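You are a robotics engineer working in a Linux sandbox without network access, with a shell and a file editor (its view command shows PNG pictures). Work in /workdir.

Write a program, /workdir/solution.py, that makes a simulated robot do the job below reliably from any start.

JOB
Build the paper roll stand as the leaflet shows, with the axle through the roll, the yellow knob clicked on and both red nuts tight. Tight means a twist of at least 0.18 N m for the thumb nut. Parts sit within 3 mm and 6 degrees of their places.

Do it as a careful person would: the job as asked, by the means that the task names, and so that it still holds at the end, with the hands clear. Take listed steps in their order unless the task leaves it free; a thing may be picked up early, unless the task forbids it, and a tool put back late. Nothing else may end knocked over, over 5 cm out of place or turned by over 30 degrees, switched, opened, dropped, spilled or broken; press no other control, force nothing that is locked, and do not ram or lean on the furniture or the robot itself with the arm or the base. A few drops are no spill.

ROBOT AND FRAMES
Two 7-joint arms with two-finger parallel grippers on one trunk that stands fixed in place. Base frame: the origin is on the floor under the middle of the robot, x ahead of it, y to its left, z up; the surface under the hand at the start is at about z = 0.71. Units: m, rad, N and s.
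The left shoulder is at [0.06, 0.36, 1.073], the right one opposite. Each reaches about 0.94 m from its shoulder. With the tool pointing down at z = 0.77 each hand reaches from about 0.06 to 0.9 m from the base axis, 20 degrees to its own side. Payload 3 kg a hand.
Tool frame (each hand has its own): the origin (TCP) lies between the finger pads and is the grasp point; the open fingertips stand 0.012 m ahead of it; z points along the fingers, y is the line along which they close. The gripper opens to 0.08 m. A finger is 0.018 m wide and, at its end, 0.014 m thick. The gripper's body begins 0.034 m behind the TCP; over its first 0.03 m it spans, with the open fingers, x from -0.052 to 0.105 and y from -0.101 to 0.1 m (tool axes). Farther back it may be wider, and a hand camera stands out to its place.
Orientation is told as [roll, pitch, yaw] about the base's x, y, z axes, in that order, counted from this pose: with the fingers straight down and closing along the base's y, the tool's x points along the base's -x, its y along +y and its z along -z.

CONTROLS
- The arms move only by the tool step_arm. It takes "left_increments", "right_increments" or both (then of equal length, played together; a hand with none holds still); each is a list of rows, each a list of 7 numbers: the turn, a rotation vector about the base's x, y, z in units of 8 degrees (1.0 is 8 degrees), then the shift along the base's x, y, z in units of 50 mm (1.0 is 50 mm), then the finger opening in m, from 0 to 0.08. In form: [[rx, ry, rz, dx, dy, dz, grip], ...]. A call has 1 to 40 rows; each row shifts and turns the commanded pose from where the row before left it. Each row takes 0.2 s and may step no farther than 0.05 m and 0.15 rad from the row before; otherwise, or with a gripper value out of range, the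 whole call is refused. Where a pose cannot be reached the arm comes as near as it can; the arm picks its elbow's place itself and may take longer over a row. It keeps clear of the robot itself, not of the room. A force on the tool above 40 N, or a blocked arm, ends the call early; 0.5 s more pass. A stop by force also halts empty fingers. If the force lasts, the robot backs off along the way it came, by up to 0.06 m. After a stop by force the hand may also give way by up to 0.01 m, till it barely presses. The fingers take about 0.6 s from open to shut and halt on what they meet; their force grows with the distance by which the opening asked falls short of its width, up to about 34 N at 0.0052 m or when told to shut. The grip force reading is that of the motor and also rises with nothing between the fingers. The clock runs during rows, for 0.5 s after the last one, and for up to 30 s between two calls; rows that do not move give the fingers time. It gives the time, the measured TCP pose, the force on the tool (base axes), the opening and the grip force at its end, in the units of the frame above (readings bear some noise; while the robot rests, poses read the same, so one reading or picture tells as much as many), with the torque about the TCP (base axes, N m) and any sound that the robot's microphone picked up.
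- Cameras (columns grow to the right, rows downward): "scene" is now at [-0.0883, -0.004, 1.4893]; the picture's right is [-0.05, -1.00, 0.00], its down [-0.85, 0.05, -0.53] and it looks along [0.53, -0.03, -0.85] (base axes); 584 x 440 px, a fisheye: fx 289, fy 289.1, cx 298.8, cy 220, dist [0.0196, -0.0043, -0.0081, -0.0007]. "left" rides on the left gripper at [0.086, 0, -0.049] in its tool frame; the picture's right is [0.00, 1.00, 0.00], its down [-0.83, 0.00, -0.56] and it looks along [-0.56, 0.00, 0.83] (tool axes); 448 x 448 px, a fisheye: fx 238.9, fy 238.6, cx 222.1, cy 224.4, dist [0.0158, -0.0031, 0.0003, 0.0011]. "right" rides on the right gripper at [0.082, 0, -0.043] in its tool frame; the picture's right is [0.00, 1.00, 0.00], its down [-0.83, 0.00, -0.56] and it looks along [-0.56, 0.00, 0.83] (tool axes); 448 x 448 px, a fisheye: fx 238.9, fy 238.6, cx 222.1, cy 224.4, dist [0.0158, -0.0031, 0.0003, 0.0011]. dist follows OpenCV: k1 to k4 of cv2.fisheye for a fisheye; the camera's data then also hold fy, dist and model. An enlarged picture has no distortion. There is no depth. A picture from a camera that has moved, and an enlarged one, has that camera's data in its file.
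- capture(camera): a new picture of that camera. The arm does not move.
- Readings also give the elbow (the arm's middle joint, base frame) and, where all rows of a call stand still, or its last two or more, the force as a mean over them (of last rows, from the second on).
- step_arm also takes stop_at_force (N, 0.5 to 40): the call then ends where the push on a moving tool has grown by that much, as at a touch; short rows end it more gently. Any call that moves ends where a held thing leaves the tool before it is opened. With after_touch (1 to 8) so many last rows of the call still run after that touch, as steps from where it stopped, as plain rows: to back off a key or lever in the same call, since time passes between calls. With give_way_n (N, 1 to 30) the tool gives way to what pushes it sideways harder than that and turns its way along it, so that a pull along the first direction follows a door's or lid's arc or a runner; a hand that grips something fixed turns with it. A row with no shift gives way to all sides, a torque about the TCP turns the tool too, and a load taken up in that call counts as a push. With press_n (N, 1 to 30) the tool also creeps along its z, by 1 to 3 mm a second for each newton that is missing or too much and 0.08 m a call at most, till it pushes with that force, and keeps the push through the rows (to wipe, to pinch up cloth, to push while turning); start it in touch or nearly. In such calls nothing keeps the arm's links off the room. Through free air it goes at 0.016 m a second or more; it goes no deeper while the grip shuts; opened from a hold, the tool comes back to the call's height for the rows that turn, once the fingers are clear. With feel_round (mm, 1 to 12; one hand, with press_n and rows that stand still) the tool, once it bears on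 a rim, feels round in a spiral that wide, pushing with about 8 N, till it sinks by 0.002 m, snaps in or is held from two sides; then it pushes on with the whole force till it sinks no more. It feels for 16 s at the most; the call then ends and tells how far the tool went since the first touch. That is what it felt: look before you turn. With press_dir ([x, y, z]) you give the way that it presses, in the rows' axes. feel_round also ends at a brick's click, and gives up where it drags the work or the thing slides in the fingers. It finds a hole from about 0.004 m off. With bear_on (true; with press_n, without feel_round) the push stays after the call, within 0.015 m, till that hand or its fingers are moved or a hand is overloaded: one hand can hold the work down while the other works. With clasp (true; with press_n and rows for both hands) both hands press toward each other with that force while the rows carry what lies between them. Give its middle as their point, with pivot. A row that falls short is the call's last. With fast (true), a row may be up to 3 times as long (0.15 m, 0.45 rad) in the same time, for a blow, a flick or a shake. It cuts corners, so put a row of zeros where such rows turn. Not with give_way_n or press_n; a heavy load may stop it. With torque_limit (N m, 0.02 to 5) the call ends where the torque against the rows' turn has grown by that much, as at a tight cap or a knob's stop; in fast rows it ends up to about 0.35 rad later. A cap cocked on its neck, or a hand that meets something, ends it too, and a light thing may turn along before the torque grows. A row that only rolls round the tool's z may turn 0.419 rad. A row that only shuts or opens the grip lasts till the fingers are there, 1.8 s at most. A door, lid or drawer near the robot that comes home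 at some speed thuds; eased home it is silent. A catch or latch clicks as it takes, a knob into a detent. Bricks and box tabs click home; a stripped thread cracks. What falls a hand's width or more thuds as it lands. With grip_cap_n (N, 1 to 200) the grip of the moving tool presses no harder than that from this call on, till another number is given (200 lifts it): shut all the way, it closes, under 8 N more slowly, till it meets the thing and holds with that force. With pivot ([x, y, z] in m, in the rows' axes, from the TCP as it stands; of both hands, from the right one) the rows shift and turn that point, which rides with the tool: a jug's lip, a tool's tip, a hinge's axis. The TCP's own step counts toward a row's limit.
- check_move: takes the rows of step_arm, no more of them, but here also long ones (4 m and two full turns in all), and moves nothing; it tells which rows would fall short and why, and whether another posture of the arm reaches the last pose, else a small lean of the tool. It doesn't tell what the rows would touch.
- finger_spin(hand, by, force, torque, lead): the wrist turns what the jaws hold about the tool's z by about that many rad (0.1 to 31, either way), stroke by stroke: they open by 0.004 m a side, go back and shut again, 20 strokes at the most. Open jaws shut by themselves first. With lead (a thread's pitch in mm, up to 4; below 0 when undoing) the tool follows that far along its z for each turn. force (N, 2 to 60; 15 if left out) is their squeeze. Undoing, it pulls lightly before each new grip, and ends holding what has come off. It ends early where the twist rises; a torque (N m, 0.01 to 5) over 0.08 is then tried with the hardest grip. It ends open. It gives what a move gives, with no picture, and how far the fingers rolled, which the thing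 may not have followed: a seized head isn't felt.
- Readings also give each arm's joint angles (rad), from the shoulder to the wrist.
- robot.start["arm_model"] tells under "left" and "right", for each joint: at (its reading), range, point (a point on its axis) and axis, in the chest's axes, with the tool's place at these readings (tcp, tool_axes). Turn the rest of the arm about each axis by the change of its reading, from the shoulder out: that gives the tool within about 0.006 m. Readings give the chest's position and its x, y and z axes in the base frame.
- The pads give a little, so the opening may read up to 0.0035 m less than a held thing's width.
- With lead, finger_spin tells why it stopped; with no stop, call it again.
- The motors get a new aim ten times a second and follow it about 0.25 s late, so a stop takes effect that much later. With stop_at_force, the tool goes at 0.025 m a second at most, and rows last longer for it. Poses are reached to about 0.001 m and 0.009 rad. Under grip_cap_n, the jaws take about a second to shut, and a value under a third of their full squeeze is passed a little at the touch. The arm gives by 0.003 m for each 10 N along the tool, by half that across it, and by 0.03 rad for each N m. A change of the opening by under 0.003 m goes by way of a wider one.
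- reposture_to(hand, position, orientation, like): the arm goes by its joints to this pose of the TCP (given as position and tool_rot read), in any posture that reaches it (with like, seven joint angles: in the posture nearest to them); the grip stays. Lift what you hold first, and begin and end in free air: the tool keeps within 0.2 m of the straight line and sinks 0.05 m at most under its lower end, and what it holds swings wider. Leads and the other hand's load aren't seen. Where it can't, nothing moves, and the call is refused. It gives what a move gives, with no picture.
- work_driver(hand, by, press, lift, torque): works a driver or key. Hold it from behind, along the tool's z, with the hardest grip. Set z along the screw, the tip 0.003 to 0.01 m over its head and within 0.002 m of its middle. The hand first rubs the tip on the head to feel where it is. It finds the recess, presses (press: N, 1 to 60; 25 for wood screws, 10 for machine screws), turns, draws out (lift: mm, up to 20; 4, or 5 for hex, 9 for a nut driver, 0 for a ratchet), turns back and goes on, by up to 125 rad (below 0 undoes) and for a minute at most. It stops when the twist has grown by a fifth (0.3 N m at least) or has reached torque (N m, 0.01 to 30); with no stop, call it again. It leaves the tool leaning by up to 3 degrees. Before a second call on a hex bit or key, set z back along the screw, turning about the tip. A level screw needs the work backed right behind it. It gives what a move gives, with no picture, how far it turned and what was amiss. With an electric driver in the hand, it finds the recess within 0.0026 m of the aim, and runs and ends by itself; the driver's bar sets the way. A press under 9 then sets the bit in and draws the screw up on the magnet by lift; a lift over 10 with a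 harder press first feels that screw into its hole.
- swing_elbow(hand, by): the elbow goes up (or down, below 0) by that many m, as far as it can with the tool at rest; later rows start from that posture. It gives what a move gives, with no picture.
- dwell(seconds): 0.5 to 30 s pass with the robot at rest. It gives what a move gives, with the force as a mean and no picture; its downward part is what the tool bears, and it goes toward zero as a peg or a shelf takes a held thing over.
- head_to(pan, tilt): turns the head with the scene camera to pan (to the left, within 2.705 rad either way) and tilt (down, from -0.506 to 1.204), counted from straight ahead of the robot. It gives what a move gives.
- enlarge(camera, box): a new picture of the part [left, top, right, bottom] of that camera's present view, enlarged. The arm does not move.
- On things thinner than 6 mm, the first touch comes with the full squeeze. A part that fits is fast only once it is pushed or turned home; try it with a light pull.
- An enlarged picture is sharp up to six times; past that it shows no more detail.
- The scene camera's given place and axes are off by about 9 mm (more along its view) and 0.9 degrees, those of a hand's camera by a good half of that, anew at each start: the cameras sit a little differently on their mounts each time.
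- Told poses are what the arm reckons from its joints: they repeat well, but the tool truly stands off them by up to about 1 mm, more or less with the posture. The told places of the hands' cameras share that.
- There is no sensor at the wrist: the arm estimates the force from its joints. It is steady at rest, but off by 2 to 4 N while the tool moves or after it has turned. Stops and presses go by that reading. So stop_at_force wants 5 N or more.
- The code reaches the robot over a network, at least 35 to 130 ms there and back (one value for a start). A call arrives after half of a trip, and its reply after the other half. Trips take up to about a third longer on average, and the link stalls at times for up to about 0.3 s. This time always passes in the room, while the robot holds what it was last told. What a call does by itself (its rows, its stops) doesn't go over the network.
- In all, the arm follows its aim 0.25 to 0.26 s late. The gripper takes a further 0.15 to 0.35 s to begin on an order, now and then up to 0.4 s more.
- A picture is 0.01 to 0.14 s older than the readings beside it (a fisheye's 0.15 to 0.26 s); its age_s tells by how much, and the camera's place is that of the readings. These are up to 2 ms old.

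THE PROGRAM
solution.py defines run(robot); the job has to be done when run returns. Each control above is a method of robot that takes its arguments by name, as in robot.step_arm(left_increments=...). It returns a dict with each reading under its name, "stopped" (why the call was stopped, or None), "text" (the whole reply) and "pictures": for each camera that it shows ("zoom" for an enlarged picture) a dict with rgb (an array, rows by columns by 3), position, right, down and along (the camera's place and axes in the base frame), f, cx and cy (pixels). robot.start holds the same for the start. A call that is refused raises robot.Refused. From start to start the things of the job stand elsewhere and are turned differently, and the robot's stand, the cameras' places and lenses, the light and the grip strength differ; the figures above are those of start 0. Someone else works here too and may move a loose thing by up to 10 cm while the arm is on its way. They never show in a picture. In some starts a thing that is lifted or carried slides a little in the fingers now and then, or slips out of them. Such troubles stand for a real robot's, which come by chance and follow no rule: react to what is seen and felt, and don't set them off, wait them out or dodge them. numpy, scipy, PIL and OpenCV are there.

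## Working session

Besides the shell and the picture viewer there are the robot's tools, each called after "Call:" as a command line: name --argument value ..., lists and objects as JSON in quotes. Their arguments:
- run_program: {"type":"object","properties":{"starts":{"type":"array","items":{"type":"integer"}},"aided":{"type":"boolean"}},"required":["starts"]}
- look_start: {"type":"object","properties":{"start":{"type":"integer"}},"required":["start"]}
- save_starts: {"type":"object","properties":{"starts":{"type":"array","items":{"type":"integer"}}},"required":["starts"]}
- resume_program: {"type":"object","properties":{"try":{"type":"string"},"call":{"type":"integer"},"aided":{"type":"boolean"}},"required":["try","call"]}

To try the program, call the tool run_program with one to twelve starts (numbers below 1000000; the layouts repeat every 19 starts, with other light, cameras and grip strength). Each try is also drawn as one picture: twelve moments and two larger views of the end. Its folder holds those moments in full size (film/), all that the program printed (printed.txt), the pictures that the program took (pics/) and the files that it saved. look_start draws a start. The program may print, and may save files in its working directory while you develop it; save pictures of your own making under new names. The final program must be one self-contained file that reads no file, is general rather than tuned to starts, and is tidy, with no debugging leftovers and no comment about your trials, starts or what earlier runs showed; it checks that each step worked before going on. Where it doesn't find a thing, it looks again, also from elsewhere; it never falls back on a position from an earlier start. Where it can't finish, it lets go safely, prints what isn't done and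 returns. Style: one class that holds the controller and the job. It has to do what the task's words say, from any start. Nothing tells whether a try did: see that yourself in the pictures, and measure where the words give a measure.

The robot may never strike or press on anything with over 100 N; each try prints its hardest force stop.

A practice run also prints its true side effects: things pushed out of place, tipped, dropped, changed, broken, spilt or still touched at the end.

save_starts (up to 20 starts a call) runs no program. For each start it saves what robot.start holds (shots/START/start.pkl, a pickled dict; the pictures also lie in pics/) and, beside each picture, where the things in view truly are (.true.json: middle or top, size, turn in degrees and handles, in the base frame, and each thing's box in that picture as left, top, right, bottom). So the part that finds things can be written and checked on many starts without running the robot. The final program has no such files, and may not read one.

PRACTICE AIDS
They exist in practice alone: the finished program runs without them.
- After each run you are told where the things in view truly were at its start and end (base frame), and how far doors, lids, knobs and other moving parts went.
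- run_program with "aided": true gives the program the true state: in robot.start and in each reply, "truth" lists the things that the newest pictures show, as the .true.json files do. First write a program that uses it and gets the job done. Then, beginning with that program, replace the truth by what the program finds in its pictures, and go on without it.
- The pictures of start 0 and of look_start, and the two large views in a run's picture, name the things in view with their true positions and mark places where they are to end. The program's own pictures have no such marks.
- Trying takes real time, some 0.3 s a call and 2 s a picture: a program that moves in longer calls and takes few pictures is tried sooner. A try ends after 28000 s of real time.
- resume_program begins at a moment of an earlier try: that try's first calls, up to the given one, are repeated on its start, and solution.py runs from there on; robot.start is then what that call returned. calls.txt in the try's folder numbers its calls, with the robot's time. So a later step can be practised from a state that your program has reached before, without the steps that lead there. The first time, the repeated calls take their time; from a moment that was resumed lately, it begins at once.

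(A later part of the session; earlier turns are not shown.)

View /workdir/tmp/a.png

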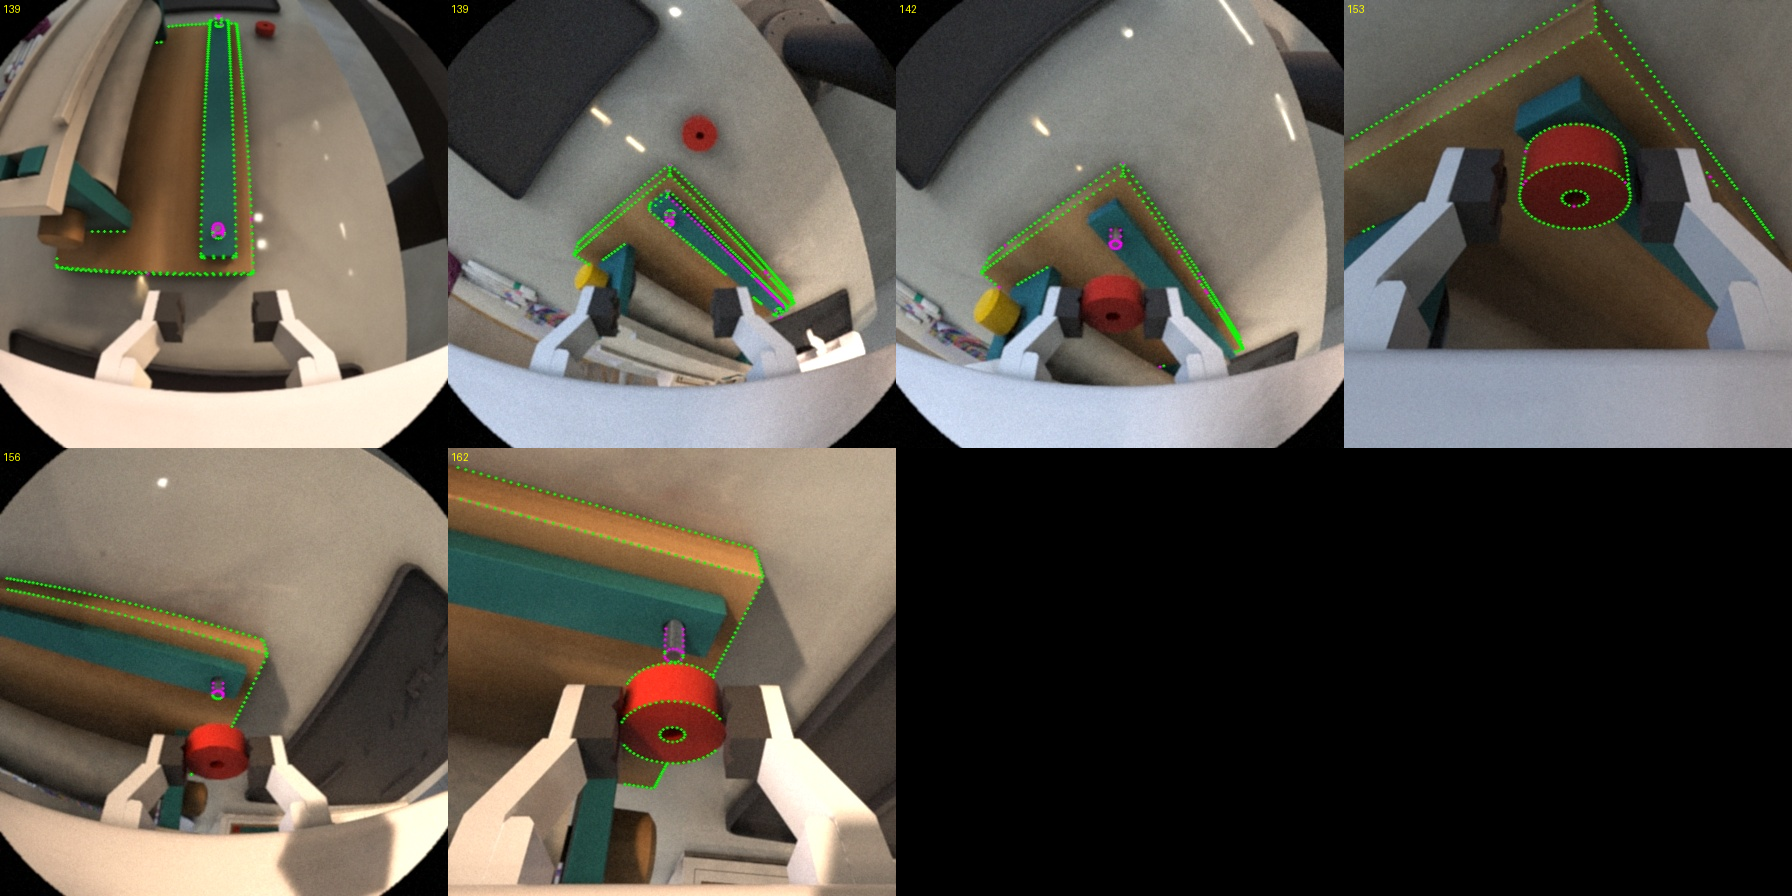

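```bash
cd /workdir && ls && wc -l src/*.py && cat src/10_head.py
```

```text
build.py
dev.py
ed.py
fs.py
k1.py
kin.py
lib0.py
lint.py
m1.py
m2.py
m3.py
meas.py
o1.py
o10.py
o11.py
o12.py
o13.py
o14.py
o15.py
o16.py
o2.py
o3.py
o4.py
o5.py
o6.py
o7.py
o8.py
o9.py
off.py
pics
ps.py
runs
sheet.py
shots
solution.py
src
src_v1
src_v2
start0
t.py
t_nut.py
t_survey.py
tmp
  350 src/10_head.py
  443 src/20_body.py
  318 src/30_find.py
  431 src/40_job.py
    4 src/90_run.py
 1546 total
"""Builds the paper roll stand with two arms, following the leaflet's seven steps.

Every part is known by its shape. The hand cameras are calibrated on the board, parts are located by
fitting their edges to pictures, and a held part is measured against its seat before it is put in.
Poses are 4 x 4 matrices in metres; shapes are given in millimetres and angles in degrees.
"""
from functools import cache
from itertools import product
from types import SimpleNamespace

import cv2
import numpy as np
from scipy.ndimage import gaussian_filter1d, maximum_filter
from scipy.spatial.transform import Rotation

MM = 0.001
TABLE = 0.71
HANDS = ("left", "right")
OTHER = {"left": "right", "right": "left"}
SIDE = {"left": 1, "right": -1}
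OPEN = 0.08
POSTURE = [0.0, -0.41, 0.0, 2.48, 0.0, 1.33, 0.0]  # the joint angles of a parked arm
WRIST = 150  # how far a hand turns to either side of its middle
GIVE = 0.0003  # how far the arm yields along the fingers for each newton
SEEN = 0.62  # the share of a part's edges that a picture has to bear out


# ---------------------------------------------------------------- geometry

def at(x=0.0, y=0.0, z=0.0):
    pose = np.eye(4)
    pose[:3, 3] = x, y, z
    return pose


def turn(axis, degrees):
    pose = np.eye(4)
    pose[:3, :3] = Rotation.from_euler(axis, degrees, degrees=True).as_matrix()
    return pose


def down(yaw=0.0, lean=0.0):
    """Fingers down, camera toward -x, then leaned (above 0 the camera rises) and turned."""
    return turn("z", yaw) @ turn("y", lean) @ np.diag([-1.0, 1.0, -1.0, 1.0])


def inv(pose):
    return np.linalg.inv(pose)


def carry(pose, points):
    return np.asarray(points, float) @ pose[:3, :3].T + pose[:3, 3]


def unit(vectors):
    return vectors / np.maximum(np.linalg.norm(vectors, axis=-1, keepdims=True), 1e-12)


def nudge(twist):
    """The pose made of a shift and a rotation vector."""
    pose = at(*twist[:3])
    pose[:3, :3] = Rotation.from_rotvec(twist[3:]).as_matrix()
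    return pose


def rotvec(pose):
    return Rotation.from_matrix(pose[:3, :3]).as_rotvec()


def apart(a, b):
    """Distance and angle between two poses."""
    return np.linalg.norm(a[:3, 3] - b[:3, 3]), np.degrees(np.linalg.norm(rotvec(inv(a) @ b)))


def wrap(degrees):
    return (degrees + 180.0) % 360.0 - 180.0


def yaw_of(pose):
    return np.degrees(np.arctan2(pose[1, 0], pose[0, 0]))


def level(pose):
    """The same place and heading with the z axis upright."""
    return at(*pose[:3, 3]) @ turn("z", yaw_of(pose))


def raised(pose, height):
    return at(z=height - pose[2, 3]) @ pose


def doubt(x, y, z, roll, pitch, yaw):
    """Standard deviations of a pose along and about its own axes, from mm and degrees."""
    return np.r_[np.array([x, y, z]) * MM, np.radians([roll, pitch, yaw])]


# ---------------------------------------------------------------- shapes

def box(x0, x1, y0, y1, z0, z1, hole=False):
    low, high = np.array([x0, y0, z0]) * MM, np.array([x1, y1, z1]) * MM
    return SimpleNamespace(middle=(low + high) / 2, half=np.abs(high - low) / 2, axis=None, hole=hole)


def rod(axis, start, end, radius, offset=(0, 0, 0), hole=False):
    middle, half = np.array(offset, float), np.full(3, float(radius))
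    middle[axis], half[axis] = (start + end) / 2, (end - start) / 2
    return SimpleNamespace(middle=middle * MM, half=half * MM, axis=axis, hole=hole, radius=radius * MM)


def tray(length, width):
    x, y = length / 2, width / 2
    return [box(-x, x, -y, y, 0, 11), box(5 - x, x - 5, 5 - y, y - 5, 4, 11, hole=True)]


def hand_solids(opening):
    """The hand's camera, the gripper and the wrist in the tool frame."""
    y = opening / MM / 2
    solids = [box(75, 107, -15, 15, -72, -34), box(-20, 20, -102, 102, -108, -37), box(-9, 9, -100, 100, -37, -34),
              box(-52, -32, -17, 17, -80, -45), rod(2, -260, -108, 46)]
    for s in (-1, 1):
        solids += [box(-9, 9, s * y, s * (y + 14), -6, 12), box(-10, 10, s * (y + 8), s * (y + 20), -18, -6),
                   box(-10.5, 10.5, s * (y + 12), s * (y + 26), -34, -18)]
    return solids


def shape(colour, rest, period, solids):
    """rest: usual height of the shape's origin over the table; period: the turn that maps it on itself."""
    return SimpleNamespace(colour=colour, rest=rest * MM, period=period, solids=solids)


# Long parts lie along their x axis and are gripped along y. Origins: the middle of the board's top, a side
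# piece's shoulder, the inner face of the axle's head, the roll's middle, and the underside of all others.
SLOT_X, SLOT_Y, STUD_X, STUD_Y = 115, 35, 125, -52
SHAPES = {
    "board": shape("wood", 20, 360, [box(-150, 150, -75, 75, -20, 0)] + [
        solid for s in (-1, 1) for solid in (
            box(s * SLOT_X - 6.5, s * SLOT_X + 6.5, SLOT_Y - 20.5, SLOT_Y + 20.5, -16, 0, hole=True),
            rod(2, 0, 22, 3, (s * STUD_X, STUD_Y, 0)))]),
    "fork": shape("teal", 10, 360, [box(-14.8, 0, -20, 20, -5.9, 5.9), box(0, 81.8, -27, 27, -5.9, 5.9),
                                    box(81.8, 93.7, -20, 20, -5.9, 5.9), box(39, 94, -6.5, 6.5, -6, 6, hole=True)]),
    "axle": shape("wood", 19, 360, [rod(0, -20, -17, 11), rod(0, -17, 0, 14), rod(0, 0, 260, 6)]),
    "roll": shape("white", 32, 180, [rod(0, -105, 105, 28), rod(0, -105, 105, 11, hole=True)]),
    "knob": shape("yellow", 0, 0, [rod(2, 0, 18, 14), rod(2, 18, 21, 11), rod(2, 0, 13, 6.3, hole=True)]),
    "ledge": shape("white", 11, 180, [box(-135, 135, -29, 29, 0, 10)] + [
        solid for s in (-1, 1) for solid in (
            box(s * SLOT_X - 7, s * SLOT_X + 7, -21, 21, 0, 10, hole=True), box(-98, 98, s * 23, s * 29, 10, 16))]),
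    "bar": shape("teal", 11, 180, [box(-140, 140, -11, 11, 0, 10)] + [
        rod(2, 0, 10, 3.8, (s * STUD_X, 0, 0), hole=True) for s in (-1, 1)]),
    "nut": shape("red", 0, 0, [rod(2, 0, 4, 7.5), rod(2, 4, 16, 13.7), rod(2, 0, 16, 3.25, hole=True)]),
    "large tray": shape("black", 0, 180, tray(330, 310)),
    "small tray": shape("black", 0, 180, tray(210, 220)),
}
# How wide each part is between the fingers, and at what height and places along it it can be gripped.
GRIPS = {"fork": (54, 8.5, (16, 40, 65)), "axle": (28, 2, (-11.5,)), "roll": (56, 3, (0, -40, 40, -80, 80)),
         "ledge": (58, 14, (0, -40, 40, -80, 80, -120, 120)), "bar": (22, 14, (0, -50, 50, -100, 100)),
         "knob": (28, 16, (0,)), "nut": (27, 16, (0,))}
LEANS = (-22, 50)  # how far a hand can lean when it is down on the table
AXLE, AXLE_Z, AXLE_X = 0.261, 0.045, 0.124  # the shaft's length and height, and the places of head and knob
LEDGE_Z, PRONG_Z, STUD_Z = 0.082, 0.094, 0.022  # heights over the board
FORKS, SMALL = ("fork1", "fork2"), ("knob", "nut1", "nut2")
STROKES = {"right": (55, -17), "left": (17, -55)}  # the hand's turns at its stud that keep it off the stand
BOARD, LYING, LOOSE = doubt(3, 3, 0.3, 0.1, 0.1, 1), doubt(3, 3, 2, 1, 1, 2), doubt(3, 3, 3, 3, 3, 3)
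UPRIGHT, ALONG = doubt(3, 3, 0.6, 0.1, 0.1, 0.1), doubt(2, 0.5, 0.5, 0.1, 0.1, 0.1)
HELD, SLID = doubt(2, 1.2, 2, 0.5, 1.5, 0.5), doubt(5, 1, 5, 0.3, 7, 0.3)  # in the axes of the holding tool
ENDS = [[-SLOT_X * MM, 0, 0], [SLOT_X * MM, 0, 0]]
YAWS = sorted(range(-180, 180, 15), key=abs)
FORK_GRASPS = [at(0.077) @ turn("y", -90) @ turn("z", yaw) for yaw in (180, 0)]


def shape_of(name):
    return SHAPES[name.rstrip("12")]


def width_of(name):
    return GRIPS[name.rstrip("12")][0] * MM


def centre_of(name):
    ends = np.array([solid.middle + s * solid.half for solid in shape_of(name).solids for s in (-1, 1)])
    return (ends.min(0) + ends.max(0)) / 2


def ways_to_lie(name, pose):
    """Poses with the same middle in which a dropped part may have come to rest."""
    if name in SMALL:
        turns = [turn("y", 180)] + [turn("z", yaw) @ turn("y", 90) for yaw in range(0, 360, 30)]
    else:
        turns = [turn(axis, angle) for axis in "xy" for angle in (-17, 17)] + [turn("x", 180)] * (name == "ledge")
    return [level(pose @ at(*centre_of(name))) @ tilt @ at(*-centre_of(name)) for tilt in [at(), *turns]]


def grasps_of(name, pose):
    """All grasps of a part that lies so, in its frame; those of a tumbled nut or knob allow to tip it up."""
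    if name in SMALL:
        yaws = YAWS if abs(pose[2, 2]) > 0.7 else [yaw_of(pose @ turn("y", -90)) + flip for flip in (0, 180)]
        tools = [at(*carry(pose, centre_of(name))) @ down(yaw, lean) @ at(z=-0.004) for lean in LEANS for yaw in yaws]
        return sorted((inv(pose) @ tool for tool in tools), key=lambda grasp: setting_lean(name, inv(grasp))[1])
    _, height, places = GRIPS[name.rstrip("12")]
    return [turn("x", 180 * (pose[2, 2] < 0)) @ at(x * MM, 0, height * MM) @ down(yaw, lean)
            for lean in (0, 30) for x in places for yaw in (0, 180)]


def setting_lean(name, in_hand):
    """The hand's lean that best sets a held part down the right way up, and the tilt that is left."""
    lean = np.degrees(np.arctan2(in_hand[0, 2], -in_hand[2, 2]))
    lean = (lean + 70) % 180 - 70 if name in FORKS else wrap(lean - 14) + 14
    return np.clip(lean, *LEANS), round(abs(lean - np.clip(lean, *LEANS)))


def span(solid, origin, rays):
    """Where rays enter and leave a box or rod; entry lies beyond exit for a miss."""
    start = origin - solid.middle
    safe = np.where(np.abs(rays) < 1e-9, 1e-9, rays)
    a, b = (-solid.half - start) / safe, (solid.half - start) / safe
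    enter, leave = np.minimum(a, b).max(1), np.maximum(a, b).min(1)
    if solid.axis is not None:
        flat = np.arange(3) != solid.axis
        s, d = start[flat], safe[:, flat]
        square = (d * d).sum(1)
        middle = -(d @ s) / square
        reach = middle ** 2 - (s @ s - solid.radius ** 2) / square
        half = np.sqrt(np.maximum(reach, 0))
        enter = np.maximum(enter, np.where(reach > 0, middle - half, np.inf))
        leave = np.minimum(leave, middle + half)
    return enter, leave


def cast(solids, origin, targets):
    """How far the rays from origin toward the targets go before they meet the solids."""
    rays = unit(targets - origin)
    enter, leave = np.array([span(solid, origin, rays) for solid in solids]).transpose(1, 0, 2)
    hole = np.array([solid.hole for solid in solids])
    first = np.where(hole[:, None], leave, enter)
    within = (first[:, None] + 1e-6 > enter) & (first[:, None] + 1e-6 < leave)
    return np.where(within[:, ~hole].any(1) & ~within[:, hole].any(1) & (first > 0), first, 9.0).min(0)


def distance(solids, points):
    """Signed distance of points from the solids."""
    result = np.full(len(points), np.inf)
    for solid in sorted(solids, key=lambda s: s.hole):
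        offset = points - solid.middle
        over = np.abs(offset) - solid.half
        if solid.axis is not None:
            radial = np.linalg.norm(np.delete(offset, solid.axis, 1), axis=1) - solid.radius
            over = np.c_[over[:, solid.axis], radial]
        gap = np.linalg.norm(np.maximum(over, 0), axis=1) + np.minimum(over.max(1), 0)
        result = np.maximum(result, -gap) if solid.hole else np.minimum(result, gap)
    return result


def outline(solids, eye=(1, 1, 1), step=0.006):
    """Points on the solids' edges and the steps between them, with the flanks of rods as seen from eye."""
    points, directions = [], []

    def line(middle, axis, half):
        count = int(np.clip(2 * half / step, 3, 250))
        steps = np.linspace(-1, 1, count) * max(half - 0.0015, half * 0.4)
        points.append(middle + np.outer(steps, np.eye(3)[axis]))
        directions.append(np.tile(np.eye(3)[axis] * 2 * half / count, (count, 1)))

    for solid in solids:
        if solid.axis is None:
            for axis in range(3):
                for signs in ((-1, -1), (-1, 1), (1, -1), (1, 1)):
                    line(solid.middle + np.insert(signs, axis, 0) * solid.half, axis, solid.half[axis])
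            continue
        along, u, v = np.roll(np.eye(3), -solid.axis, 0)
        angles = np.linspace(0, 2 * np.pi, int(np.clip(2 * np.pi * solid.radius / step, 16, 120)), endpoint=False)
        ring = np.outer(np.cos(angles), u) + np.outer(np.sin(angles), v)
        for s in (-1, 1):
            points.append(solid.middle + s * solid.half * along + solid.radius * ring)
            directions.append(np.cross(along, ring) * solid.radius * angles[1])
        eu, ev = (eye - solid.middle) @ u, (eye - solid.middle) @ v
        if not solid.hole and np.hypot(eu, ev) > solid.radius and solid.half[solid.axis] > 0.002:
            for angle in np.arctan2(ev, eu) + np.array([-1, 1]) * np.arccos(solid.radius / np.hypot(eu, ev)):
                flank = solid.middle + solid.radius * (np.cos(angle) * u + np.sin(angle) * v)
                line(flank, solid.axis, solid.half[solid.axis])
    return np.vstack(points), np.vstack(directions)


@cache
def points_of(name):
    return outline(shape_of(name).solids)[0]


def visible_edges(solids, eye, points, directions):
    """Those edge points that show from eye: place, direction, sideways direction and whether on the
    silhouette, where the sideways direction points away from the part."""
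    reach = np.linalg.norm(points - eye, axis=1)
    across = np.cross(directions, points - eye)
    facing = np.linalg.norm(across, axis=1) / reach / np.linalg.norm(directions, axis=1)
    across = unit(across)
    step = 0.0003
    middle, plus, minus = (cast(solids, eye, points + s * step * across) for s in (0, 1, -1))
    silhouette = (plus > 8) != (minus > 8)
    crease = (plus < 8) & (minus < 8) & (np.abs(plus + minus - 2 * reach) > step)
    keep = (silhouette | crease) & (middle > reach - 0.0005) & (facing > 0.05)
    keep &= np.minimum(plus, minus) < reach + 0.004
    across[minus > 8] *= -1
    return points[keep], directions[keep], across[keep], silhouette[keep]


# ---------------------------------------------------------------- pictures

def project(lens, camera, points):
    """Pixels of base-frame points; points far off the axis land outside the picture."""
    local = carry(inv(camera), points)
    if "dist" in lens:
        radius = np.maximum(np.hypot(local[:, 0], local[:, 1]), 1e-9)
        angle = np.arctan2(radius, local[:, 2])
        scale = angle * np.polyval([*lens["dist"][::-1], 1.0], np.minimum(angle, 1.2) ** 2) / radius
    else:
        scale = 1 / np.maximum(local[:, 2], 1e-4)
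    return local[:, :2] * scale[:, None] * [lens["f"], lens.get("fy", lens["f"])] + [lens["cx"], lens["cy"]]


def in_picture(lens, camera, points):
    pixels = project(lens, camera, points)
    lit = "dist" not in lens or np.linalg.norm(pixels - [lens["cx"], lens["cy"]], axis=1) < 245
    return ((pixels > 4) & (pixels < 443)).all(1) & lit


def sample(image, pixels):
    pixels = pixels.astype(np.float32)
    return cv2.remap(image, pixels[..., 0], pixels[..., 1], cv2.INTER_LINEAR, borderMode=cv2.BORDER_REPLICATE)


def ramp(value, low, high):
    return np.clip((value - low) / (high - low), 0, 1)


def likeness(rgb, colour):
    """How much each pixel looks like a part's colour, from 0 to 1."""
    hue, saturation, value = cv2.split(cv2.cvtColor(rgb.astype(np.float32) / 255, cv2.COLOR_RGB2HSV))
    if colour == "white":
        return ramp(saturation, 0.42, 0.28) * ramp(value, 0.2, 0.4)
    if colour == "black":
        return ramp(value, 0.42, 0.22)
    middle, width, pale = {"wood": (32, 14, 0.24), "teal": (186, 22, 0.36),
                           "red": (2, 13, 0.5), "yellow": (50, 9, 0.6)}[colour]
    return (ramp(np.abs(wrap(hue - middle)), width + 7, width) * ramp(saturation, pale - 0.09, pale + 0.09)
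            * ramp(saturation * value, 0.03, 0.07))


def contrast_image(rgb):
    """Brightness and colour channels in which a step counts alike in light and in shade."""
    light = np.log(cv2.GaussianBlur(rgb.astype(np.float32), (0, 0), 0.7) + 40)
    return light @ np.array([[0.33, 1.0, -0.5], [0.33, 0.0, 1.0], [0.33, -1.0, -0.5]], np.float32)
```

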